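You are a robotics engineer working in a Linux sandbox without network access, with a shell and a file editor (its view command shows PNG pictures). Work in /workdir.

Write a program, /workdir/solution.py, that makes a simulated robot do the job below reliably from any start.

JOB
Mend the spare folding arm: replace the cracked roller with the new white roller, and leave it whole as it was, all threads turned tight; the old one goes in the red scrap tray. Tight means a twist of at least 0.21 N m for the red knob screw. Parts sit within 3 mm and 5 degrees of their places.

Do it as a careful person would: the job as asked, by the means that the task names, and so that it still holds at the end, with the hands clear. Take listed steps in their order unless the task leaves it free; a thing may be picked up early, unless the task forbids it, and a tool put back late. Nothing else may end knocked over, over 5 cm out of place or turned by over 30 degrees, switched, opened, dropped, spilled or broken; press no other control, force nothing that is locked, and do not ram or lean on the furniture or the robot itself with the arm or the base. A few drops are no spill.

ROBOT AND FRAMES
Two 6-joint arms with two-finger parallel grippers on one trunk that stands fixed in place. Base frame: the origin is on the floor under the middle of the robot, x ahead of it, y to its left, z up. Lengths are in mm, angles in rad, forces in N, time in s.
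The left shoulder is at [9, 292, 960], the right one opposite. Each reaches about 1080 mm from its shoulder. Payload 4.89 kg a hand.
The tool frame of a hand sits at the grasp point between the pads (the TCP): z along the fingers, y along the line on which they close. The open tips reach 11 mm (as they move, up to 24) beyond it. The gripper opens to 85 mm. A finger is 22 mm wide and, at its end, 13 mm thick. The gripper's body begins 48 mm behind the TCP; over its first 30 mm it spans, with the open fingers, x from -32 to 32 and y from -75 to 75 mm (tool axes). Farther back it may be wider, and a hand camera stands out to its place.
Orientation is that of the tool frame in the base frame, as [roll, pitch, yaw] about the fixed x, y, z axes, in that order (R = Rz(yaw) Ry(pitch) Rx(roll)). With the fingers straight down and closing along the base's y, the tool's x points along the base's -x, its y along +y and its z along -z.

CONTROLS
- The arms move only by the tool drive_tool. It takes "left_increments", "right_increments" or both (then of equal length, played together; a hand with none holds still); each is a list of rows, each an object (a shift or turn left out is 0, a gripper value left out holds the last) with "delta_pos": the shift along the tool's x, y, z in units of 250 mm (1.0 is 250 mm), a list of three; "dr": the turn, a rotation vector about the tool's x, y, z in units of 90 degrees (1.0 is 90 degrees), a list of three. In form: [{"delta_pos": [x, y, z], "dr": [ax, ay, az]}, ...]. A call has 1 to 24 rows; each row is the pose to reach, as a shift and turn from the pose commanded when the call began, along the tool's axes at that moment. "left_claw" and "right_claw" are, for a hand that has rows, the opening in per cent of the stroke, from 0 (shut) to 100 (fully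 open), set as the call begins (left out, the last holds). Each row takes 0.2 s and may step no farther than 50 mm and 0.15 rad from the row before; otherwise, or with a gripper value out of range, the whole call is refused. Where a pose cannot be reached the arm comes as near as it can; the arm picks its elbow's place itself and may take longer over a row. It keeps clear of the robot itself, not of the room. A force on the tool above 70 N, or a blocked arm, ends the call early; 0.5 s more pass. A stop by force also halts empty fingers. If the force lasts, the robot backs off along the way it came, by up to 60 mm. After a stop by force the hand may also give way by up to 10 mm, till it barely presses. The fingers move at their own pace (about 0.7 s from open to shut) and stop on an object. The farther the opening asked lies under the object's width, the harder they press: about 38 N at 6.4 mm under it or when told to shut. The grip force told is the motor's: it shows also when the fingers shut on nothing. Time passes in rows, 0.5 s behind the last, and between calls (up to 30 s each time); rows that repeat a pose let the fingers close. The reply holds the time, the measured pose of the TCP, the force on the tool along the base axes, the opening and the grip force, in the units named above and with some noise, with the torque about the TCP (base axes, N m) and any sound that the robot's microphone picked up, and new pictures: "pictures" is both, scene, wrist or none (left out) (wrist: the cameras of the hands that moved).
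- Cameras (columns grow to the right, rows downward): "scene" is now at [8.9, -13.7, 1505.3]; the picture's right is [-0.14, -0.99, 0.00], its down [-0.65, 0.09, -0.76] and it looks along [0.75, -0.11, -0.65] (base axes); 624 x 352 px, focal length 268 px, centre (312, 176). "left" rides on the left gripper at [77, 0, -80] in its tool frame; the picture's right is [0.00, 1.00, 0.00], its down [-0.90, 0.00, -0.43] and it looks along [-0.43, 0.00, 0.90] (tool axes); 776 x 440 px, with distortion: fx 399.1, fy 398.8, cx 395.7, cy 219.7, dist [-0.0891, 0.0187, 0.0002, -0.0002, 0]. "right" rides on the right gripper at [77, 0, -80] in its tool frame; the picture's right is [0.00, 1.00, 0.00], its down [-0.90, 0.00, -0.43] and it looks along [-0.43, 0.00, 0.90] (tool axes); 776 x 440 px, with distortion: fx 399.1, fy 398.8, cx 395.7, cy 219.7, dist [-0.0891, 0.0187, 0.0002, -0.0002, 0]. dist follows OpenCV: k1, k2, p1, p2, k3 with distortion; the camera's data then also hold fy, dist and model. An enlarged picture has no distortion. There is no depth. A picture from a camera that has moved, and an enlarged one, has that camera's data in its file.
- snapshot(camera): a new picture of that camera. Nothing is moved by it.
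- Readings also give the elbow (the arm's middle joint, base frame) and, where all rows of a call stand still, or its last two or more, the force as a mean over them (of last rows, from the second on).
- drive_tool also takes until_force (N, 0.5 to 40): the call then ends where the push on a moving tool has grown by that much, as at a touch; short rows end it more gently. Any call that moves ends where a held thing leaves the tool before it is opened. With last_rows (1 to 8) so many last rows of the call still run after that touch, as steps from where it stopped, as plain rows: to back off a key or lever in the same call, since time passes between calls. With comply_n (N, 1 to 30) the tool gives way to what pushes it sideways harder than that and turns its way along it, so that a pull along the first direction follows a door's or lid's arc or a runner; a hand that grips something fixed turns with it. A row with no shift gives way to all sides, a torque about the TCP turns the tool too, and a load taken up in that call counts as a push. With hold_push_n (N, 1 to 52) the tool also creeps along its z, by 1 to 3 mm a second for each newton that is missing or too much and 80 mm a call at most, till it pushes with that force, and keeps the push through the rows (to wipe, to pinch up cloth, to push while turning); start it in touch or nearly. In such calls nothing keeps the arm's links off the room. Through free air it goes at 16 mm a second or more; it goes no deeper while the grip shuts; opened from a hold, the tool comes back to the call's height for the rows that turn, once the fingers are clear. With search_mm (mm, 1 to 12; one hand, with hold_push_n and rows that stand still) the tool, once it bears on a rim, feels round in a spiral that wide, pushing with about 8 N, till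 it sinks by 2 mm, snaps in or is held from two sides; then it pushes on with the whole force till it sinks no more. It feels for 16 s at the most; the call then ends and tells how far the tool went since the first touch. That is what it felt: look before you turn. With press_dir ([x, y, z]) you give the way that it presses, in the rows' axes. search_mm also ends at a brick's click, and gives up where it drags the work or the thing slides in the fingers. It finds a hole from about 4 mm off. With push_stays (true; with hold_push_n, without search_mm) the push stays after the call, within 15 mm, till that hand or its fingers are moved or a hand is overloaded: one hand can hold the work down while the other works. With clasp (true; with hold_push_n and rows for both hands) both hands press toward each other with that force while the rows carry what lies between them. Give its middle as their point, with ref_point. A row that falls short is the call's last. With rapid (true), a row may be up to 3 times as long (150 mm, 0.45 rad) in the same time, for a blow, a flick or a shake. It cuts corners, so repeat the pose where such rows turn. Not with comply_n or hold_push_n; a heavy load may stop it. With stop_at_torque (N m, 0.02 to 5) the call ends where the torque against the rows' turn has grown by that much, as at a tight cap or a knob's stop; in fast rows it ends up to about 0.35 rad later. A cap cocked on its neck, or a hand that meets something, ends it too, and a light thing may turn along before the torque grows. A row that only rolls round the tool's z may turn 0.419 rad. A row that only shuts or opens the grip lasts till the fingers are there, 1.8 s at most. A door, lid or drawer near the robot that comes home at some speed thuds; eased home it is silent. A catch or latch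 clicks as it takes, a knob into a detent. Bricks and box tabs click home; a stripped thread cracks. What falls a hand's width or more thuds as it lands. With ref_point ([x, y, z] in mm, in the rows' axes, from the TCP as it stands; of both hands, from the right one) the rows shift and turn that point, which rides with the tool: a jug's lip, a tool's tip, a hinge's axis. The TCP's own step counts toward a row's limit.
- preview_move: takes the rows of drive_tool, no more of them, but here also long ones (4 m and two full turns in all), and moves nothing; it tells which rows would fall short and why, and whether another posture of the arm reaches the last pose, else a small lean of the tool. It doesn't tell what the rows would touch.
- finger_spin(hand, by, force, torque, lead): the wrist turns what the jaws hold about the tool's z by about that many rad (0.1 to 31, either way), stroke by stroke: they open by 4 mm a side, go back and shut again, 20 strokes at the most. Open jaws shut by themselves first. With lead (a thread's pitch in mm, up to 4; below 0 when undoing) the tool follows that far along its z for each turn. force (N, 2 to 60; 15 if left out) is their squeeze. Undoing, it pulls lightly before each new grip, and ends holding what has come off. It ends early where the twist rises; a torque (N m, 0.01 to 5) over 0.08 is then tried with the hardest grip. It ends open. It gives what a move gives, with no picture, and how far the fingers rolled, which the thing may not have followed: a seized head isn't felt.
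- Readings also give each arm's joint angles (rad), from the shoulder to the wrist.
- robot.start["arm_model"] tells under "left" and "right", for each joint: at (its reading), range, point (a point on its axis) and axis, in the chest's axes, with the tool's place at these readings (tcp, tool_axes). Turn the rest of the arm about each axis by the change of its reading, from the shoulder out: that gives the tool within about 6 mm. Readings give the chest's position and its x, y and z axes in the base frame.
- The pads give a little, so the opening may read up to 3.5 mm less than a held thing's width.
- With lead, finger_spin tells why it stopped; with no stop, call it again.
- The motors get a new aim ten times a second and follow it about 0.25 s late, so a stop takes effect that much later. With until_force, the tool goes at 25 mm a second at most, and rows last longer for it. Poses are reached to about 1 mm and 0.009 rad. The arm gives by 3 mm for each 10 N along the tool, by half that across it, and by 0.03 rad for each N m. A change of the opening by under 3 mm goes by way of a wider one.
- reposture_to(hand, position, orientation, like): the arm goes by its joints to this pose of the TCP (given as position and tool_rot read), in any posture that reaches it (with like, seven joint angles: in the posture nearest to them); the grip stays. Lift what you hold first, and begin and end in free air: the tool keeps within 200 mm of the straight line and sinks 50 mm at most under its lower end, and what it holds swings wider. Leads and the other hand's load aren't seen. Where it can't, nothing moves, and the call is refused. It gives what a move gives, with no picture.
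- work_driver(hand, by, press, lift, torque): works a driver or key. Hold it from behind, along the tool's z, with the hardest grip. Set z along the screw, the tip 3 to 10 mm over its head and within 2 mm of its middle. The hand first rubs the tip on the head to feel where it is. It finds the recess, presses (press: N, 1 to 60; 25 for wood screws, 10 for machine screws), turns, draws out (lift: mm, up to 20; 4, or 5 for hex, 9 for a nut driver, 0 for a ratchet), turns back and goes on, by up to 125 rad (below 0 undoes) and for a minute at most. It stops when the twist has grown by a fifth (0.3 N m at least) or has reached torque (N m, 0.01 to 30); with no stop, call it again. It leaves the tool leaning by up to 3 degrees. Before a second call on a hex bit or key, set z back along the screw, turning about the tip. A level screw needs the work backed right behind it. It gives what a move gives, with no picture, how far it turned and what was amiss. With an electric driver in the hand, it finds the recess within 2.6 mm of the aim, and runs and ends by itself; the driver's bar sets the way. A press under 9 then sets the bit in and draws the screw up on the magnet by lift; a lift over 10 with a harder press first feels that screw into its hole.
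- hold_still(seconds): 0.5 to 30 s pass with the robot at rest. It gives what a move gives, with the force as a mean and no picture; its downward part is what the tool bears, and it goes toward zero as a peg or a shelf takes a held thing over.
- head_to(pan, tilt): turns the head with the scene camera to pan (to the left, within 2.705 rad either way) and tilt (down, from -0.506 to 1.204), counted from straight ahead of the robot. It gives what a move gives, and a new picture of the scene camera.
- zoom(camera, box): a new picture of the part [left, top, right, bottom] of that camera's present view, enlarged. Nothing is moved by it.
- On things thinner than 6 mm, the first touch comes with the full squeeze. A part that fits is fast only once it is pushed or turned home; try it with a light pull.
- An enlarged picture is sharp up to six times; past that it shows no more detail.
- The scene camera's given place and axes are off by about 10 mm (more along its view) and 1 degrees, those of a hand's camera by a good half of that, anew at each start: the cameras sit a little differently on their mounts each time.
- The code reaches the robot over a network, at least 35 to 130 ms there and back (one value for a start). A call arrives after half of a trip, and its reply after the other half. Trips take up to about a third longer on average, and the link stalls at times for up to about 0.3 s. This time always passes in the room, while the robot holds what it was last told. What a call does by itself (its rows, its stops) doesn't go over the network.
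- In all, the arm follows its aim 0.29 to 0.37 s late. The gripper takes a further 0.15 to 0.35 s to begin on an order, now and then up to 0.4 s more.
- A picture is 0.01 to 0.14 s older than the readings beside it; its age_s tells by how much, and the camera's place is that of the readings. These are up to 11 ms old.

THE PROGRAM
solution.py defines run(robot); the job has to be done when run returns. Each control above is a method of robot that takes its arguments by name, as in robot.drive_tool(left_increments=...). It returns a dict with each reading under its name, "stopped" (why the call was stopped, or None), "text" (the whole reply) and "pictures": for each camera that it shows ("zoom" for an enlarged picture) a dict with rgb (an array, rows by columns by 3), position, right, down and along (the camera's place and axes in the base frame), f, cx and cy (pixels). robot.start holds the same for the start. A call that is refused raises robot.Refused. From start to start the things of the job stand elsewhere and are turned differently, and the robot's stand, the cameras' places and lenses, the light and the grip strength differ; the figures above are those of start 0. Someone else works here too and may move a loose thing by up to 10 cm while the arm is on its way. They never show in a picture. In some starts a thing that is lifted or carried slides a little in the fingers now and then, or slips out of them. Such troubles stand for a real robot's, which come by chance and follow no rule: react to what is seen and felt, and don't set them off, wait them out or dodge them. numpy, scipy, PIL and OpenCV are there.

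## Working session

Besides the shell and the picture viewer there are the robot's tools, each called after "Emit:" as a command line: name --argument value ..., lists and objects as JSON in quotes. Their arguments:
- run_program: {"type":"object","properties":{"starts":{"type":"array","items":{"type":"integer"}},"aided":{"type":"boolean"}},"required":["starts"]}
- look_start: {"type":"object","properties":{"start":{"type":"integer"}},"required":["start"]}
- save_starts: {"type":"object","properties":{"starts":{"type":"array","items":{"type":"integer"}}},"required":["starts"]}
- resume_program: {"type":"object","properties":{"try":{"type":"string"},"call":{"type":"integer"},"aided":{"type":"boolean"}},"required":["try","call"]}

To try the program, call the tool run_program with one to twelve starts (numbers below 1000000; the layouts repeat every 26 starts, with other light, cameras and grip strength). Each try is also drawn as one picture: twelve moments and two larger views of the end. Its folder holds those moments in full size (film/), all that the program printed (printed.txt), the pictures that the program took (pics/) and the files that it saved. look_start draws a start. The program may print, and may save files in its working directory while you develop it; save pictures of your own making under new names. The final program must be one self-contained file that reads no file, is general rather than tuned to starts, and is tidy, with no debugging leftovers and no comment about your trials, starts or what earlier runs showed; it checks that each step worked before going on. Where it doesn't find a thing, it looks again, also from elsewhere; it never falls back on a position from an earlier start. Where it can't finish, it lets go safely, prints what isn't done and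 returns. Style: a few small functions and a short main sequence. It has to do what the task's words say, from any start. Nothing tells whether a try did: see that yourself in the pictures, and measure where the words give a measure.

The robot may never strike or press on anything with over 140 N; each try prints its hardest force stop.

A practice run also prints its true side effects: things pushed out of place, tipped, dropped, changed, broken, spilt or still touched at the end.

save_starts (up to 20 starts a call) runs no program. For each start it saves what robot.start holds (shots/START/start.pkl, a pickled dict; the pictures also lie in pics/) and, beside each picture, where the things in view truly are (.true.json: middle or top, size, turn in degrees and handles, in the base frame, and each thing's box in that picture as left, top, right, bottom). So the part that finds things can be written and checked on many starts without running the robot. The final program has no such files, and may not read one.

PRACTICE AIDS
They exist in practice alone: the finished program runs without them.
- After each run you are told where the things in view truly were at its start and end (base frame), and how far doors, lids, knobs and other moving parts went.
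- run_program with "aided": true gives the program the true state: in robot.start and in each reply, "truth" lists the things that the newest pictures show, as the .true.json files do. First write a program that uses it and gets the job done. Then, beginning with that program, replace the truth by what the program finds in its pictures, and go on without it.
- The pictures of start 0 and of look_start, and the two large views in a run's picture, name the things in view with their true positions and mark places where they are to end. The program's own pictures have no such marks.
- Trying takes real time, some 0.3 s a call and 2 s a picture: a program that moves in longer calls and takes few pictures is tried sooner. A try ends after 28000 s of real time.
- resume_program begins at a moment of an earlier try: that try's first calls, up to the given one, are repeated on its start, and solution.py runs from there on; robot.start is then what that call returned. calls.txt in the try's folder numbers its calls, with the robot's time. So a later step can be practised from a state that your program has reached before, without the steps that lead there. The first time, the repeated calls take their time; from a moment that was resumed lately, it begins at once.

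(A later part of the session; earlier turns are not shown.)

View /workdir/pics/m.png

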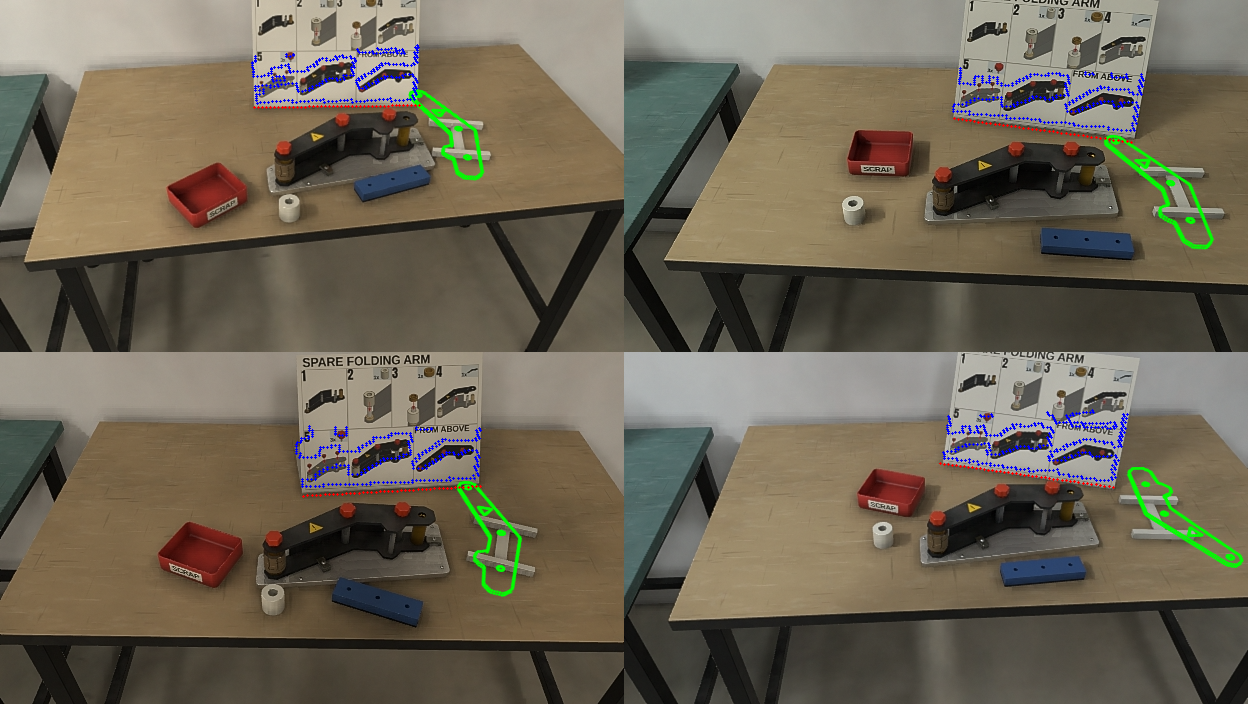

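```bash
cd /workdir; ls; ls src dev runs | head -100; cat src/a_head.py src/b_shapes.py src/c_vision.py
```

```text
dev
pics
runs
shots
solution.py
src
start0
dev:
__pycache__
ba.py
base.py
build.sh
cal.pkl
cal2.pkl
cam.py
crop.py
fake.py
index.py
mont.py
motion.py
ortho.py
show.sh
t.py
t1.py
t10.py
t11.py
t12.py
t13.py
t14.py
t15.py
t16.py
t2.py
t3.py
t4.py
t5.py
t6.py
t7.py
t8.py
t9.py
tail_log.py
tail_survey.py
vis.py

runs:
003_start0
004_start0
005_start0
006_start5
007_start25
008_start25
009_start12
009_start21
009_start25
009_start5
010_start12
010_start21
010_start25
010_start5
011_start10
011_start13
011_start21
011_start31
011_start36
011_start39
011_start47
011_start5
012_start0
012_start23
012_start4
013_start1
013_start10
013_start11
013_start12
013_start13
013_start2
013_start3
013_start5
013_start6
013_start7
013_start8
013_start9
014_start14
014_start15
014_start16
014_start17
014_start18
014_start19
014_start20
014_start21
014_start22
014_start24
014_start25
015_start26
015_start27
015_start30
015_start31
015_start45
015_start49

src:
a_head.py
b_shapes.py
c_vision.py
d_hand.py
e_bench.py
f_job.py
"""Mend the spare folding arm: screws out, plate and ring off, rollers swapped, and all put back.

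Lengths are in mm and angles in rad. A pose is a 4 x 4 matrix in the base frame.
"""
from itertools import islice

import cv2
import numpy as np
from scipy.ndimage import gaussian_filter1d
from scipy.optimize import least_squares
from scipy.spatial import cKDTree
from scipy.spatial.transform import Rotation

UP = np.array([0., 0., 1.])
TABLE, SEAT, TRAVEL = 740., 828., 905.      # heights: table top, top of the seated plate, carrying


class Trouble(Exception):
    """A step did not work."""


# ---------------------------------------------------------------- poses

def pose(p=(0, 0, 0), turn=(0, 0, 0)):
    """Pose(s) from position(s) and rotation vector(s)."""
    R = Rotation.from_rotvec(np.array(turn, float)).as_matrix()
    T = np.zeros(np.broadcast_shapes(R.shape[:-2], np.shape(p)[:-1]) + (4, 4))
    T[..., :3, :3], T[..., :3, 3], T[..., 3, 3] = R, p, 1
    return T


def upright(p, yaw=0.):
    return pose(p, UP * yaw)


def down(p, yaw=0., lean=0.):
    """Fingers down. Yaw 0 has the camera on the robot's side; lean swings the tips away from the camera."""
    return upright(p, yaw) @ pose(turn=(0, np.pi - lean, 0))


def place(T):
    return T[..., :3, 3]


def shifted(T, by):
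    return pose(by) @ T


def at_height(T, z):
    return shifted(T, UP * (z - T[2, 3]))


def apply(T, points):
    return np.asarray(points, float) @ np.swapaxes(T[..., :3, :3], -1, -2) + (place(T)[:, None] if T.ndim > 2 else place(T))


def rotvec(T):
    return Rotation.from_matrix(T[:3, :3]).as_rotvec()


def heading(T):
    return np.arctan2(T[1, 0], T[0, 0])


def slant(T):
    return np.arccos(min(1., abs(T[2, 2])))


def wrap(angle):
    return (angle + np.pi) % (2 * np.pi) - np.pi


def apart(a, b):
    """Level distance of two poses."""
    return np.linalg.norm((place(a) - place(b))[:2])


inv = np.linalg.inv


# ---------------------------------------------------------------- what the things look like

def ramp(value, low, high):
    return np.clip((value - low) / (high - low), 0, 1)


def red(r, g, b):
    return ramp(r - g, 0.2, 0.45) * ramp(g - b, 0.4, 0.2)


def blue(r, g, b):
    return ramp(b - r, 0.7, 0.95)


def yellow(r, g, b):
    return ramp(g - b, 0.2, 0.45) * ramp(r - g, 0.55, 0.35)


def white(r, g, b):
    return ramp(b - r, 0.14, 0.26) * ramp(b - r, 0.8, 0.6) * ramp(b, -0.15, 0.1)


def brown(r, g, b):
    return ramp(abs(b - r), 0.3, 0.18) * ramp(r - g, 0.3, 0.2) * ramp(g, -0.1, -0.3)


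def wood(r, g, b):
    return ramp(abs(b - r), 0.2, 0.12) * ramp(abs(r - g), 0.15, 0.08) * ramp(g, -0.6, -0.4)


def circle(radius, at=(0, 0), lobes=0., n=36):
    a = np.arange(n) * 2 * np.pi / n
    return np.c_[np.cos(a), np.sin(a)] * (radius + lobes * np.cos(6 * a))[:, None] + at


def oblong(length, width, at=(0, 0), corner=0):
    x, y = length / 2, width / 2
    quarter = np.array([(x, y - corner), (x - 0.3 * corner, y - 0.3 * corner), (x - corner, y)] if corner else [(x, y)])
    return np.vstack([quarter, quarter[::-1] * (-1, 1), -quarter, quarter[::-1] * (1, -1)]) + at


class Shape:
    """A thing as its level edges. The origin lies in its top face, in the middle of the patch.

    Each loop is (corners, top, foot): a wall between two heights, or a line if they are the same. The walls
    draw in by taper. colour fills the patch (by default the first loop). The thing looks alike after 1 / turns of a turn (0: it is round),
    and its patch does so at the yaws in guises.
    """

    def __init__(self, name, colour, height, turns, loops, patch=None, guises=(0.,), rounded=False, taper=0.):
        self.name, self.colour, self.height, self.turns, self.guises = name, colour, height, turns, guises
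        self.patch, self.sides = (np.array(loops[0][0]), height) if patch is None else (np.array(patch), 0)
        self.radius = np.linalg.norm(self.patch, axis=1).max()
        rows = []
        for corners, top, foot in loops:
            corners = np.array(corners, float)
            sense = np.sign(cv2.contourArea(corners.astype(np.float32), True))
            for a, b in zip(corners, np.roll(corners, -1, 0)):
                length = np.linalg.norm(b - a)
                n = max(1, int(length / 4))
                rows += [[*(a + (b - a) * (i + 0.5) / n), top, *(b - a) * sense / length, 0, top - foot] for i in range(n)]
        rows = np.array(rows + [row[:6] + [row[6] * rounded] for row in rows])
        self.points, self.along = rows[:, :3], rows[:, 3:6]
        self.wall = rows[:, 6:] * (UP + taper * np.cross(self.along, UP))
        self.body = np.unique(np.vstack([self.points - self.wall * k for k in (0, 0.33, 0.67, 1)]), axis=0)

    def edges(self, T, eye):
        """Two edge points for each piece of wall: its foot where it faces the eye (else its top), and its top."""
        facing = ((apply(inv(T), eye[None]) - self.points) * np.cross(self.along, self.wall)).sum(-1) > 0
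        return self.points - facing[..., None] * self.wall


# The plate's own frame has its origin in the yellow sign. The first hole is that of the roller's post.
HOLES = np.array([(-44.1, 73.8, 0), (39.2, -64.3, 0), (45.1, -171.2, 0)])
SIGN = [(14.4, 9.0), (-15.1, 8.0), (0.65, -17.0)]
CHEEK = [(-47.0, 95.0), (-31.5, 90.4), (77.15, -67.9), (69.4, -220.9), (55.4, -235.95), (31.5, -235.95), (17.6, -221.1),
         (15.1, -175.8), (3.1, -167.8), (-6.7, -155.9), (-2.7, -138.05), (17.25, -128.0), (19.15, -81.9), (-64.9, 69.7),
         (-62.15, 85.8)]
RAILS = [(67, 65), (53, 65), (53, 12), (-53, 12), (-53, 65), (-67, 65)]
PLATE = Shape('black cheek plate', yellow, 6, 1, [(CHEEK, 0, -6), (SIGN, 0.4, 0.4)]
              + [(circle(6, hole[:2], n=12), 0, 0) for hole in HOLES], patch=SIGN, guises=(0, 2.094, -2.094))
SCREW = Shape('red knob screw', red, 34, 6, [(circle(13.82, lobes=1.05, n=48), -1, -13.3)], rounded=True)
RING = Shape('brass spacer ring', yellow, 12, 0, [(circle(14.88), -0.45, -11.4), (circle(8.73, n=24), -0.65, -0.65)], rounded=True)
ROLLER = [(circle(20.53), -0.5, -39.45), (circle(8.74, n=24), -0.65, -0.65)]
NEW = Shape('white roller', white, 40, 0, ROLLER, rounded=True)
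OLD = Shape('cracked roller', brown, 40, 0, ROLLER, rounded=True)
BLOCK = Shape('screw block', blue, 24, 2, [(oblong(160, 44), 0, -23.5)] + [(circle(4.2, (x, 0), n=12), 0, 0) for x in (-55, 0, 55)])
TRAY = Shape('red scrap tray', red, 40, 2, [(oblong(128.5, 108.5, corner=8), 0, -38.5)], guises=(0, 1.571), taper=0.04)
REST = Shape('cheek rest', white, 16, 2, [(oblong(14, 130, (x, 0)), 0, -16) for x in (-60, 60)]
             + [(oblong(106, 23.5), -12.5, -16)], patch=RAILS + [(-x, -y) for x, y in RAILS])

# What stays fixed under the plate, in the plate's frame: the base, and the lower cheek with its web, posts and pins.
BASE = Shape('base', None, 88, 1, [([(-37.4, -266.2), (-79.6, 105.8), (-0.4, 112.5), (106.1, -45.2), (106.1, -250.2)], -78, -88)])
FRAME = Shape('frame', None, 78, 1, [(CHEEK, -59, -78), ([(-5.1, 48.2), (73.4, -65.4), (69.4, -144.2)], -7, -59)]
              + [(circle(5, at, n=4), -1, -59) for at in [(7.1, -152.2), (42.8, -210.9), *HOLES[:, :2]]])
KNOB, THREAD = 20., 6.      # a tight knob's top over the plate, and how far the screw rises until it is free
BALANCE = np.array([25., -76., 0.])
PLATE_GRIP = down((47.15, -95.7, 10), np.pi / 2 - 0.043)
GRIPS = {PLATE: (57.3, 0), SCREW: (29.7, 5.5), RING: (29.4, 13.3), NEW: (40.3, 2), OLD: (40.3, 2)}   # width, TCP over the top


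# ---------------------------------------------------------------- seeing

class View:
    """A picture with its camera. mount corrects the camera's given pose."""

    def __init__(self, picture, mount=np.eye(4)):
        self.rgb = np.asarray(picture['rgb'], np.float32)
        self.focal = np.array([picture['f'], picture.get('fy', picture['f'])])
        self.centre = np.array([picture['cx'], picture['cy']])
        self.dist = picture.get('dist', np.zeros(5))
        axes = np.array([picture['right'], picture['down'], picture['along']], float).T
        self.given = pose(picture['position'], Rotation.from_matrix(axes).as_rotvec())
        self.T = self.given @ mount
        logs = np.log(self.rgb[::4, ::4].reshape(-1, 3) + 8)
        r, g, b = logs.T
        self.tint = np.median(np.r_[logs[(abs(r - b - 0.5) < 0.25) & (abs(r - g - 0.18) < 0.15) & (g > 4.2)], [(5., 4.85, 4.55)]], 0)
        self.free = np.ones(self.rgb.shape[:2], np.uint8)
        self.free[[0, -1]] = self.free[:, [0, -1]] = 0

    def hide(self, points, convex=True):
        """Leave out the part of the picture that this body covers."""
        uv = self.project(points).clip(-9999, 9999).astype(np.int32)
        cv2.fillPoly(self.free, [cv2.convexHull(uv) if convex else uv], 0)

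    def cover(self, shape, T):
        """Leave out what this thing covers."""
        if shape is PLATE:
            self.hide(apply(T, np.insert(CHEEK, 2, 0, axis=1)), False)
        else:
            self.hide(apply(T, shape.body * (1.1 if shape.radius < 30 else 1)))

    def project(self, points):
        c = (points - place(self.T)) @ self.T[:3, :3]
        x, y = np.moveaxis(c[..., :2] / np.maximum(c[..., 2:], 5), -1, 0)
        k1, k2, p1, p2, k3 = self.dist
        r = x * x + y * y
        g = 1 + r * (k1 + r * (k2 + r * k3))
        bent = [x * g + 2 * p1 * x * y + p2 * (r + 2 * x * x), y * g + p1 * (r + 2 * y * y) + 2 * p2 * x * y]
        return np.stack(bent, -1) * self.focal + self.centre

    def meet(self, point, z):
        """Where the line of sight through a point is at the height z."""
        ray = point - place(self.T)
        return place(self.T) + ray * (z - self.T[2, 3]) / ray[2]

    def sample(self, uv, image=None):
        return cv2.remap(self.rgb if image is None else image, uv.astype(np.float32), None, cv2.INTER_LINEAR)

    def sees(self, uv):
        return self.sample(uv, self.free) > 0

    def shows(self, colour, points):
        """How much a grid of points has this colour: 0 to 1, and nan where it is not in view."""
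        uv = self.project(points)
        logs = np.log(self.sample(uv) + 8) - self.tint
        return np.where(self.sees(uv), colour(*np.moveaxis(logs, -1, 0)), np.nan)

    def trace(self, shape, T):
        """A shape's edge points in its own frame, their pixels, and the directions across the edges there."""
        points = shape.edges(T, place(self.T))
        uv = self.project(apply(T, points))
        across = (self.project(apply(T, points + shape.along * 0.1)) - uv)[..., ::-1] * (1, -1)
        return points, uv, across / (np.linalg.norm(across, axis=-1, keepdims=True) + 1e-9)

    def match(self, shape, T, reach):
        """Edges within reach pixels of the shape's: (points, pixels, directions, weights) of those in view."""
        points, uv, across = self.trace(shape, T)
        steps = np.arange(-reach - 2, reach + 2.01, 0.25)
        line = uv[:, None] + steps[:, None] * across[:, None]
        slope = np.linalg.norm(gaussian_filter1d(self.sample(line), 3, axis=1, order=1), axis=2) * 4
        peak = (slope[:, 8:-8] >= slope[:, 7:-9]) & (slope[:, 8:-8] > slope[:, 9:-7])
        other = ((np.roll(uv, len(uv) // 2, 0) - uv) * across).sum(1)
        peak &= (abs(other[:, None]) < 0.7) | (abs(steps[8:-8]) < abs(steps[8:-8] - other[:, None]))
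        worth = peak * np.sqrt(slope[:, 8:-8]) * np.exp(-0.5 * (steps[8:-8] / reach) ** 2)
        k, rows = worth.argmax(1) + 8, np.arange(len(uv))
        a, b, c = (slope[rows, k + i] for i in (-1, 0, 1))
        found = uv + across * (steps[k] + 0.125 * np.clip((c - a) / (2 * b - a - c + 1e-6), -1, 1))[:, None]
        seen = self.sees(line).all(1) & ((abs(other) < 0.7) | (abs(other) > 2.5))
        return points[seen], found[seen], across[seen], (peak.any(1) * ramp(b, 1.5, 6))[seen]

    def misfit(self, T, match):
        points, found, across, weight = match
        return ((self.project(apply(T, points)) - found) * across).sum(1) * weight


def nudged(T, step, axes=None):
    """T shifted by step[:3] and turned by step[3:] in the frame axes (by default the base's, at T)."""
    axes = pose(place(T)) if axes is None else axes
    return axes @ pose(step[..., :3], step[..., 3:]) @ inv(axes) @ T


def fit(shape, view, guess, slack, axes=None):
    """The pose near guess that lays the shape on the picture's edges, and the share of its edges found there.

    slack is how far the guess may be off: three shifts and three turns along the axes.
    """
    slack, step = np.array(slack, float), np.zeros(6)
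    scale = view.focal[0] / np.linalg.norm(place(guess) - place(view.T))
    draws = np.random.default_rng(0).uniform(-1, 1, (600, 6))
    for share in (1, 0.4, 0.15):
        tries = np.r_[[step], step + draws * slack * share]
        _, uv, across = view.trace(shape, nudged(guess, tries, axes))
        span = across * np.clip(0.25 * share * slack[:3].max() * scale, 1.5, 7)
        contrast = np.linalg.norm(view.sample(uv + span) - view.sample(uv - span), axis=2)
        score = np.where(view.sees(uv + span) & view.sees(uv - span), contrast / (contrast + 20), 0.45)
        step = tries[score.mean(1).argmax()]
    free = np.flatnonzero(slack)
    spread = np.diag(slack)[free]
    for reach in (5, 3.5, 2.5, 1.5):
        match = view.match(shape, nudged(guess, step, axes), reach)
        step = least_squares(lambda x: np.r_[view.misfit(nudged(guess, x @ spread, axes), match), 0.5 * x],
                             step[free] / slack[free], loss='soft_l1', f_scale=0.3, max_nfev=15).x @ spread
    T = nudged(guess, step, axes)
    weight = match[3]
    good = weight * (abs(view.misfit(T, match)) < weight)
    return T, good.sum() / max(len(good), 0.3 * len(shape.points))


def level_grid(centre, reach, cell, z):
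    steps = np.arange(-reach, reach + cell, cell)
    x, y = np.meshgrid(centre[0] + steps, centre[1] + steps)
    return np.dstack([x, y, x * 0 + z])


def spots(shape, view, near, reach, count):
    """Upright poses, at the height of near and within reach of it, where the picture has the shape's patch of colour."""
    size = shape.radius
    cell = max(size / 25, reach / 200, 1.5)
    grid = level_grid(place(near), reach + size + 10, cell, near[2, 3])
    top, foot = (view.shows(shape.colour, grid - UP * z) for z in (0, shape.sides))
    colour = np.nan_to_num(top, nan=0.3) * (0.7 + 0.3 * np.nan_to_num(foot, nan=1))
    half, rim = int((size + 8) / cell), np.ones((2 * int(6 / cell) + 1,) * 2)
    yaws = np.linspace(0, 2 * np.pi / shape.turns, 72 // shape.turns, False) if shape.turns else np.zeros(1)
    scores = []
    for yaw in yaws:
        corners = (shape.patch @ upright(UP, yaw)[:2, :2].T / cell + half) * 16
        inside = cv2.fillPoly(np.zeros((2 * half + 1,) * 2, np.float32), [corners.astype(np.int32)], 1, shift=4)
        around = cv2.dilate(inside, rim) - inside
        scores.append(cv2.filter2D(colour, -1, inside / inside.sum() - 0.9 * around / around.sum()))
    scores = np.array(scores) * (np.linalg.norm(grid - place(near), axis=2) <= reach)
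    for _ in range(count):
        k, row, column = np.unravel_index(scores.argmax(), scores.shape)
        if scores[k, row, column] < 0.2:
            return
        yield upright(grid[row, column], yaws[k])
        scores[:, np.linalg.norm(grid - grid[row, column], axis=2) < size] = 0


def find(shape, view, guesses, loose=0.):
    """The best match of an upright thing near one of the guesses, as for fit. loose frees its height and tilt too."""
    size = shape.radius
    slack = (3 + size / 12 + loose, 3 + size / 12 + loose, loose, loose / 400, loose / 400, 6 / size if shape.turns else 0)
    return max((fit(shape, view, guess @ upright((0, 0, 0), yaw), slack) for guess in guesses for yaw in shape.guises),
               key=lambda match: match[1], default=(None, 0.))


def calibrate(views, plates):
    """A hand camera's mount, and the plate's pose, from the plate as fitted in each of several views."""
    def unpack(x):
        for view in views:
            view.T = view.given @ pose(x[:3] * 5, x[3:6] / 100)
        return nudged(upright(place(plates[0]), heading(plates[0])), np.r_[x[6:9] * 20, 0, 0, x[9] / 10])

    x, edges = np.zeros(10), [view.match(PLATE, T, 1.5) for view, T in zip(views, plates)]
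    for _ in range(3):
        x = least_squares(lambda x: np.concatenate([x / 2] + [v.misfit(T, m) for T in [unpack(x)] for v, m in zip(views, edges)]),
                          x, loss='soft_l1', f_scale=0.3).x
        plate = unpack(x)
        edges = [view.match(PLATE, plate, 1.5) for view in views]
    return pose(x[:3] * 5, x[3:6] / 100), plate, np.median(np.concatenate([abs(v.misfit(plate, m)) for v, m in zip(views, edges)]))
```

```bash
cd /workdir; cat src/d_hand.py src/e_bench.py
```

```text
# ---------------------------------------------------------------- one arm

def tilt_and_yaw(T):
    """A tool's orientation as a yaw, followed by a tilt (a level rotation vector)."""
    axis = np.cross(-UP, T[:3, 2])
    tilt = axis * np.arctan2(np.linalg.norm(axis), -T[2, 2]) / max(np.linalg.norm(axis), 1e-9)
    return tilt, wrap(heading(pose(turn=-tilt) @ T) - np.pi)


def fingertip(gap):
    return 24 - 13.3 * (gap / 85) ** 2.8


def clearance(tool, width, points):
    """Least distance from the points to a hand that opens and shuts round something of this width."""
    side, tip = width / 2 + OPENING / 2, fingertip(width)
    local = apply(inv(tool), points[points[:, 2] > apply(tool, [(-11, 0, tip), (11, 0, tip)])[:, 2].min()])
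    local[:, 1] = abs(local[:, 1])
    boxes = np.array([[(-11, width / 2, -50), (11, side + 13, tip)],          # finger
                      [(-15, width / 2 - 5, -50), (15, side + 30, tip - 36)],  # its links
                      [(-20, 0, -100), (20, 63 + side / 3.5, -35)],
                      [(-45, 0, -250), (45, 45, -48)],                        # body
                      [(40, 0, -140), (110, 40, -58)]])                       # camera
    outside = np.maximum(boxes[:, :1] - local, local - boxes[:, 1:]).clip(0)
    return np.linalg.norm(outside, axis=2).min(initial=99)


OPENING = 14.       # the fingers open so much wider than a thing
STROKE = 2.9        # the last joint rolls this far either way


class Hand:
    def __init__(self, robot, name):
        self.robot, self.name = robot, name
        self.model = {key: np.array(value, float) for key, value in robot.start['arm_model'][name].items()}
        self.chest = np.array(robot.start['chest position'], float)
        self.home = down((450, 550 if name == 'left' else -600, 1100))
        self.mount = np.eye(4)          # correction of the camera's given pose
        self.load = self.held = None    # the thing in the fingers, and its pose in the tool's frame
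        self.read(robot.start)

    def read(self, reply):
        turn = Rotation.from_euler('xyz', reply[self.name + '_tool_rot']).as_rotvec()
        self.T = pose(reply[self.name + '_position'], turn)
        self.q = np.array(reply[self.name + '_joint angles'], float)
        self.gap = reply[self.name + '_finger_gap']
        return reply

    def chain(self, q):
        """Tool pose, and a point and direction of each joint's axis, at these joint angles."""
        R, t, points, axes = np.eye(3), self.chest, [], []
        for axis, point, angle in zip(self.model['axis'], self.model['point'], q - self.model['at']):
            points.append(R @ point + t)
            axes.append(R @ axis)
            R = R @ cv2.Rodrigues(axis * angle)[0]
            t = points[-1] - R @ point
        T = np.eye(4)
        T[:3, :3], T[:3, 3] = R @ self.model['tool_axes'].T, R @ self.model['tcp'] + t
        return T, np.array(points), np.array(axes)

    def joints(self, T, bend=0.15):
        """Joint angles for a tool pose, or None if it is out of reach with the elbow bent so much."""
        q = self.model['at'].copy()
        q[6] += wrap(tilt_and_yaw(T)[1] - tilt_and_yaw(self.chain(q)[0])[1]) * self.model['axis'][6, 2]
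        for count in range(30):
            if count > 7 and q[3] <= 0.02:
                break
            tool, points, axes = self.chain(q)
            error = np.r_[(place(T) - place(tool)) / 500, rotvec(T @ inv(tool))]
            if np.linalg.norm(error) < 2e-4:
                q[6] = wrap(q[6])
                low, high = self.model['range'].T
                return q if np.delete((q > low + 0.08) & (q < high - 0.08), 2).all() and q[3] > bend else None
            J = np.c_[np.cross(axes, place(tool) - points) / 500, axes].T
            change = J.T @ np.linalg.solve(J @ J.T + 1e-4 * np.eye(6), error)
            q += change * min(1, 0.5 / abs(change).max())
            q[3] = max(q[3], 0.02)
        return None

    def bearing(self, T):
        """The yaw that points from the arm's first joint to T."""
        x, y, _ = place(T) - self.model['point'][0] - self.chest
        return np.arctan2(y, x)

    def above(self, T):
        """T raised to carrying height, or as near to that as the arm gets; None if that is too low."""
        raised = (at_height(T, max(z, T[2, 3])) for z in TRAVEL - np.arange(0, 40, 8) if z == TRAVEL or z > T[2, 3] + 26)
        return next((high for high in raised if self.joints(high) is not None), None)

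    def reaches(self, T):
        return self.joints(T) is not None and self.above(T) is not None

    def drive(self, rows, claw=None, **options):
        """Play rows (poses in the tool's present frame). True if a stop that was asked for ended them."""
        options[self.name + '_increments'] = [
            {'delta_pos': (place(row) / 250).tolist(), 'dr': (rotvec(row) / (np.pi / 2)).tolist()} for row in rows]
        if claw is not None:
            options[self.name + '_claw'] = float(np.clip(claw / 0.85, 0, 100))
        self.reply = self.read(self.robot.drive_tool(**options))
        if self.load and self.gap < GRIPS[self.load.shape][0] - 9:
            lost, self.load = self.load, None
            lost.T = upright((*place(self.T)[:2], TABLE + lost.shape.height))
            raise Trouble(f'the {lost.shape.name} slipped out of the fingers')
        if self.reply['stopped'] and not {'until_force', 'stop_at_torque', 'search_mm'} & set(options):
            raise Trouble(f"the {self.name} hand was stopped: {self.reply['stopped']}")
        return bool(self.reply['stopped'])

    def go(self, T, claw=None, step=45., **options):
        """Straight to T, turning the way round that the last joint allows. True if a touch ended the move."""
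        q = self.joints(T, 0.)
        while True:
            (tilt0, yaw0), (tilt1, yaw1) = tilt_and_yaw(self.T), tilt_and_yaw(T)
            turn, way = wrap(yaw1 - yaw0), place(T) - place(self.T)
            if q is not None:
                turn += 2 * np.pi * np.round(((q - self.q)[[0, 6]] @ self.model['axis'][[0, 6], 2] - turn) / (2 * np.pi))
            n = int(max(np.linalg.norm(way) / step, (abs(turn) + np.linalg.norm(tilt1 - tilt0)) / 0.145)) + 1
            rows = [inv(self.T) @ pose(place(self.T) + way * k, tilt0 + (tilt1 - tilt0) * k) @ down(UP * 0, yaw0 + turn * k)
                    for k in np.arange(1, min(n, 24) + 1) / n]
            if self.drive(rows, claw, **options):
                return True
            if np.linalg.norm(place(self.T) - place(T)) > np.linalg.norm(way) * max(0, 1 - 24 / n) + 15:
                raise Trouble(f'the {self.name} hand did not get where it was sent')
            if n <= 24:
                return False

    def settle(self, T, points=((0, 0, 0),), within=0.4):
        """Correct the pose until these points of the tool stand over their places at T."""
        for _ in range(5):
            self.go(T)
            if np.linalg.norm((apply(self.T, points) - apply(T, points))[:, :2], axis=1).max() < within:
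                break

    def grip(self, claw):
        self.drive([np.eye(4)] * 4, claw)

    def roll(self, to, claw, **options):
        """Set the fingers, then roll the last joint to an angle. True if a stop ended the roll."""
        by = to - self.q[6]
        n = int(abs(by) / 0.41) + 1
        return self.drive([np.eye(4)] * 4 + [pose(turn=UP * by * k) for k in np.arange(1, n + 1) / n], claw, **options)

    def rise(self):
        high = self.above(self.T) if self.T[2, 3] < TRAVEL - 5 else None
        if high is not None:
            self.go(high)

    def travel(self, T, claw=None):
        """Up, and over to the place above T."""
        high = self.above(T)
        if high is None:
            raise Trouble(f'the {self.name} hand cannot reach far enough')
        self.rise()
        if self.load and self.load.shape is PLATE and np.linalg.norm(rotvec(inv(self.T) @ T)) > 0.3:
            roomy = np.array([min(self.T[0, 3], T[0, 3]) - 170, (self.T[1, 3] + T[1, 3]) / 2, TRAVEL])
            for turned in (self.T, T):      # the long plate is turned well in front of the leaflet
                self.go(shifted(turned, roomy - place(turned)))
        self.go(high, claw)

    def descend(self, T):
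        """Carefully down to T."""
        if apart(self.T, T) > 25:
            self.travel(T)
        if self.go(T, step=5, until_force=10):
            raise Trouble(f'the {self.name} hand met something')

    def release(self, T, width=None):
        """Let go of the load, which then has the pose T, and rise."""
        self.load, thing = None, self.load
        if thing:
            thing.T, width = T, GRIPS[thing.shape][0]
        self.grip(width + OPENING)
        self.rise()

    def peer(self, target, yaw, lean, distance):
        """Point the camera at a target, leaning out farther if the arm is too short. False if it cannot be done."""
        for more in np.arange(0, 1, 0.15):
            tool = (down(target, self.bearing(pose(target)) + yaw * (1 - more / 2), lean + more)
                    @ pose(np.array([0.43, 0, -0.9]) * (distance + 70 * more) + (-77, 0, 80)))
            if self.joints(tool, 0.3) is not None:
                self.travel(tool, 85)
                return True
        return False

    def park(self):
        if np.linalg.norm(place(self.T) - place(self.home)) > 20:
            self.travel(self.home)

    def look(self):
        """A picture of the hand's camera, with the fingers left out."""
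        self.drive([np.eye(4)], pictures='wrist')
        view = View(self.reply['pictures'][self.name], self.mount)
        side, tip = self.gap / 2, fingertip(self.gap)
        finger = [(side + 0.5, tip + 2), (side + 14, tip + 2), (side + 36, tip - 48), (side + 0.5, -50)]
        for sign in (1, -1):
            view.hide(apply(self.T, [(x, y * sign, z) for x in (-12, 12) for y, z in finger]))
        return view

    def measure(self):
        """Find out how the load sits in the fingers."""
        shape, view = self.load.shape, self.look()
        slack = {PLATE: (4, 1.5, 4, 0.04, 0.07, 0.02), SCREW: (5, 0.7, 2.5, 0, 0, 0.55)}.get(shape, (5, 0.7, 4, 0.01, 0.12, 0))
        for wider in (1, 2.5):
            T, quality = fit(shape, view, self.T @ self.held, np.array(slack) * wider, self.T @ pose((0, 0, 12)))
            if quality > 0.65:
                self.held = inv(self.T) @ T
                return T
        raise Trouble(f'the {shape.name} does not sit right in the fingers')



# ---------------------------------------------------------------- the bench: what stands where

class Thing:
    def __init__(self, shape, T=None, lead=0.):
        self.shape, self.T = shape, T
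        self.lead = lead        # how far it must be lifted to come free
        self.host = None        # the thing it was put in or on


class Spot:
    """Where a thing is to go: any of some poses in the frame of a host. lead is how deep it slides in there."""

    def __init__(self, host, poses, lead=0.):
        self.host, self.poses, self.lead = host, poses, lead

    def goals(self):
        return [self.host.T @ T for T in self.poses]


def bare(view, points, radius):
    """For each point, how much of the table round it shows as bare wood."""
    ring = np.insert(np.vstack([circle(radius, n=16), circle(0.75 * radius, n=12)]), 2, TABLE, axis=1)
    shown = view.shows(wood, np.array(points)[:, None] * (1, 1, 0) + ring)
    return np.nansum(shown, 1) / np.maximum(np.isfinite(shown).sum(1), len(ring) / 3)


class Bench:
    def __init__(self, robot):
        self.robot = robot
        self.hands = [Hand(robot, 'right'), Hand(robot, 'left')]
        self.pan = robot.start['head pan, tilt'][0]
        self.shift = np.zeros(3)        # correction of the scene camera's given place
        self.frame = Thing(None)        # the fixed part of the folding arm, with the pose of the seated plate
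        self.table = Thing(None, np.eye(4))
        self.things, self.wood, self.backdrop = [], [], []

    def add(self, shape, T=None, lead=0.):
        self.things.append(Thing(shape, T, lead))
        return self.things[-1]

    def use(self, hand):
        for other in self.hands:
            if other is not hand:
                other.park()
        return hand

    def holder(self, thing):
        return next((hand for hand in self.hands if hand.load is thing), None)

    def others(self, but):
        return [thing for thing in self.things if thing is not but and thing.T is not None and not self.holder(thing)]

    def obstacles(self, but):
        return np.vstack([self.backdrop, apply(self.frame.T, BASE.body), apply(self.frame.T, FRAME.body)]
                         + [apply(thing.T, thing.shape.body) for thing in self.others(but)])

    def masked(self, view, thing, level):
        """The view without what could be taken for the thing, or hide it by standing higher than level."""
        for other in self.others(thing):
            if other.T[2, 3] > level + 3 or (other.shape.colour is thing.shape.colour and thing.shape is not PLATE):
                view.cover(other.shape, other.T)
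        for hand in self.hands:
            if hand.load:
                view.cover(hand.load.shape, hand.T @ hand.held)
        if level < TABLE + 50:
            view.cover(BASE, self.frame.T)
            view.cover(FRAME, self.frame.T)
        return view

    def overview(self, pan=0.):
        """An enlarged picture of the table from the head, with the arms out of the way."""
        self.use(None)
        whole = self.robot.head_to(pan=float(self.pan + pan), tilt=0.72)['pictures']['scene']
        centre, half = np.array([whole['cx'], whole['cy']]), np.array([0.58, 0.327]) * whole['f']
        picture = self.robot.zoom(camera='scene', box=np.r_[centre - half, centre + half].astype(int).tolist())['pictures']['zoom']
        return View(dict(picture, position=picture['position'] + self.shift))

    def survey(self):
        """Find the folding arm, and correct all cameras on its plate."""
        for pan in (0, 0.45, -0.45):
            view = self.overview(pan)
            rough, quality = find(PLATE, view, spots(PLATE, view, upright(view.meet(apply(view.T, UP), SEAT)), 380, 3))
            if quality > 0.5:
                break
        else:
            raise Trouble('the folding arm is not in sight')
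        self.frame.T = rough
        for hand in self.hands[::-1]:
            retry(self.calibrate, hand)
        self.shift = place(self.frame.T) - place(rough)
        self.pan += pan

    def chart(self):
        """Note where the table is bare, and where the leaflet leans behind the folding arm."""
        view, grid = self.overview(), level_grid(place(self.frame.T), 500, 10, TABLE)
        points = grid[::2, ::2].reshape(-1, 3)
        self.wood = points[bare(view, points, 45) > 0.85]
        paper = np.uint8(self.masked(view, None, TABLE).shows(white, grid) > 0.5)
        paper = cv2.morphologyEx(paper, cv2.MORPH_OPEN, np.ones((3, 3)))
        rim = grid[(paper > cv2.erode(paper, np.ones((3, 3)))) & (grid[..., 0] > self.frame.T[0, 3] + 100)]
        self.backdrop = np.vstack([rim + (0.4 * h - 20, 0, h) for h in range(10, 260, 20)])

    def calibrate(self, hand):
        """Look at the plate from several sides; this corrects the hand's camera and the frame's pose."""
        views, seen, plate = [], [], self.frame.T
        for yaw, lean, distance, side in ((0, 0, 250, -50), (0, -0.3, 190, 0), (1.2, 0, 190, 0), (0.6, 0.35, 200, 30),
                                          (-0.4, 0.4, 210, -60), (-1.2, 0, 190, 0)):
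            if not self.use(hand).peer(apply(plate, (0, side, 0)), yaw, lean, distance):
                continue
            view = hand.look()
            for hole in HOLES:
                view.cover(SCREW, plate @ pose(hole + UP * 20))
            T, quality = find(PLATE, view, spots(PLATE, view, plate, 60, 1), 7)
            if quality > 0.4:
                views.append(view)
                seen.append(T)
                plate = upright((*place(T)[:2], SEAT), heading(T))
        if len(views) >= 3:
            mount, plate, error = calibrate(views, seen)
            if error < 0.3 and abs(plate[2, 3] - SEAT) < 4:
                hand.mount, self.frame.T = mount, at_height(plate, SEAT)
                return
        raise Trouble(f'the {hand.name} camera did not show the plate well')

    def sweep(self):
        """Pictures of the whole table: from the head, then from above with each empty hand."""
        for pan in (0, 0.35, -0.35):
            yield self.overview(pan)
        for x, y in ((100, 100), (100, 350), (-100, 350), (-100, 50), (-100, -250), (0, -450), (100, -200)):
            hand = self.hands[y > 0]
            if not hand.load and self.use(hand).peer(place(self.frame.T) + (x, y, 0), 0, 0, 330):
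                yield hand.look()

    def search(self, thing):
        """Look for a thing all over the table."""
        shape, z = thing.shape, TABLE + thing.shape.height
        for view in self.sweep():
            guesses = [T for T in spots(shape, self.masked(view, thing, z), at_height(self.frame.T, z), 520, 20)
                       if bare(view, [place(T)], shape.radius + 25)[0] > 0.15]
            T, quality = find(shape, view, guesses[:3], 10 * (shape.turns == 2))
            if quality > 0.7:
                thing.T = upright(view.meet(place(T), z), heading(T))
                return
        raise Trouble(f'the {shape.name} is nowhere to be seen')

    def locate(self, thing, hand):
        """Take a close look at a thing, from elsewhere too if need be. Trouble if it has moved far."""
        shape, before, start = thing.shape, thing.T, None
        for offset in ((0, 0, 0), (-110, 0, 60), (-40, 130, 60), (-40, -130, 60), (-150, 0, 200)):
            if any(offset):
                hand.rise()
                start = hand.T if start is None else start
                if hand.joints(shifted(start, offset)) is None:
                    continue
                hand.go(shifted(start, offset))
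            view = self.masked(hand.look(), thing, before[2, 3])
            T, quality = find(shape, view, spots(shape, view, before, 125, 2), 4 * (shape is PLATE))
            if quality > 0.6:
                whole = 2 * np.pi / max(shape.turns, 1)
                thing.T = T @ upright((0, 0, 0), whole * np.round(wrap(heading(before) - heading(T)) / whole))
                break
        else:
            self.search(thing)
        for guest in self.others(thing):
            if guest.host is thing:
                guest.T = thing.T @ inv(before) @ guest.T
        if apart(thing.T, before) > 20:
            raise Trouble(f'the {shape.name} is not where it was')

    def free_spot(self, thing):
        """Places on the bare table, clear of everything and near the roller's post, that the working hand reaches."""
        hand, post = self.holder(thing) or self.hands[0], apply(self.frame.T, HOLES[0])
        points = self.wood[cKDTree(self.obstacles(thing)[:, :2]).query(self.wood[:, :2])[0] > 58]
        places = (upright(point + UP * thing.shape.height) for point in sorted(points, key=lambda p: np.linalg.norm(p - post + (100, 0, 0))))
        return Spot(self.table, list(islice((T for T in places if hand.reaches(down(place(T), hand.bearing(T)))), 0, 24, 2)))

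    def best(self, hand, thing, held, goals):
        """The best tool pose within reach that has the thing, so held, at one of the goals: (cost, pose or None)."""
        points, options = self.obstacles(thing), []
        for rank, goal in enumerate(goals):
            near = points[np.linalg.norm(points - place(goal), axis=1) < 320]
            room = 50
            if thing.shape is PLATE:
                high = near[near[:, 2] > goal[2, 3] - 4.5, :2]
                room = cKDTree(apply(goal, PLATE.body[PLATE.body[:, 2] == -6])[:, :2]).query(high)[0].min(initial=room)
            for yaw in np.arange(1 if thing.shape is PLATE else 24) * np.pi / 12:
                tool = goal @ upright((0, 0, 0), yaw) @ inv(held)
                gap = min(20, clearance(tool, GRIPS[thing.shape][0], near))
                if gap > 1 and room > 4:
                    turn = abs(wrap(tilt_and_yaw(tool)[1] - hand.bearing(tool)))
                    options.append((turn + 30 / gap + 100 / room - 3.5 + 0.1 * rank, tool))
        options.sort(key=lambda option: option[0])
        return next((option for option in options if hand.reaches(option[1])), (np.inf, None))

    def route(self, thing, spot):
        """How to move a thing to a spot: (hand, its pose in the tool's frame, tool pose to grip it), or None."""
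        shape, routes = thing.shape, []
        for lean in (0,) if shape in (SCREW, RING) else (0, 0.15, 0.3, -0.3, 0.45, -0.45, 0.6, -0.6, -0.75):
            held = inv((PLATE_GRIP if shape is PLATE else down(UP * GRIPS[shape][1])) @ pose(turn=(0, -lean, 0)))
            for rank, hand in enumerate(self.hands):
                if min((route[0] for route in routes), default=np.inf) < 8 * abs(lean) + rank:
                    break
                cost, grip = self.best(hand, thing, held, [thing.T])
                if grip is not None:
                    routes.append((cost + self.best(hand, thing, held, spot.goals())[0] + 8 * abs(lean) + rank, hand, held, grip))
        return min((route for route in routes if route[0] < np.inf), key=lambda route: route[0], default=(0, None, None, None))[1:]
```

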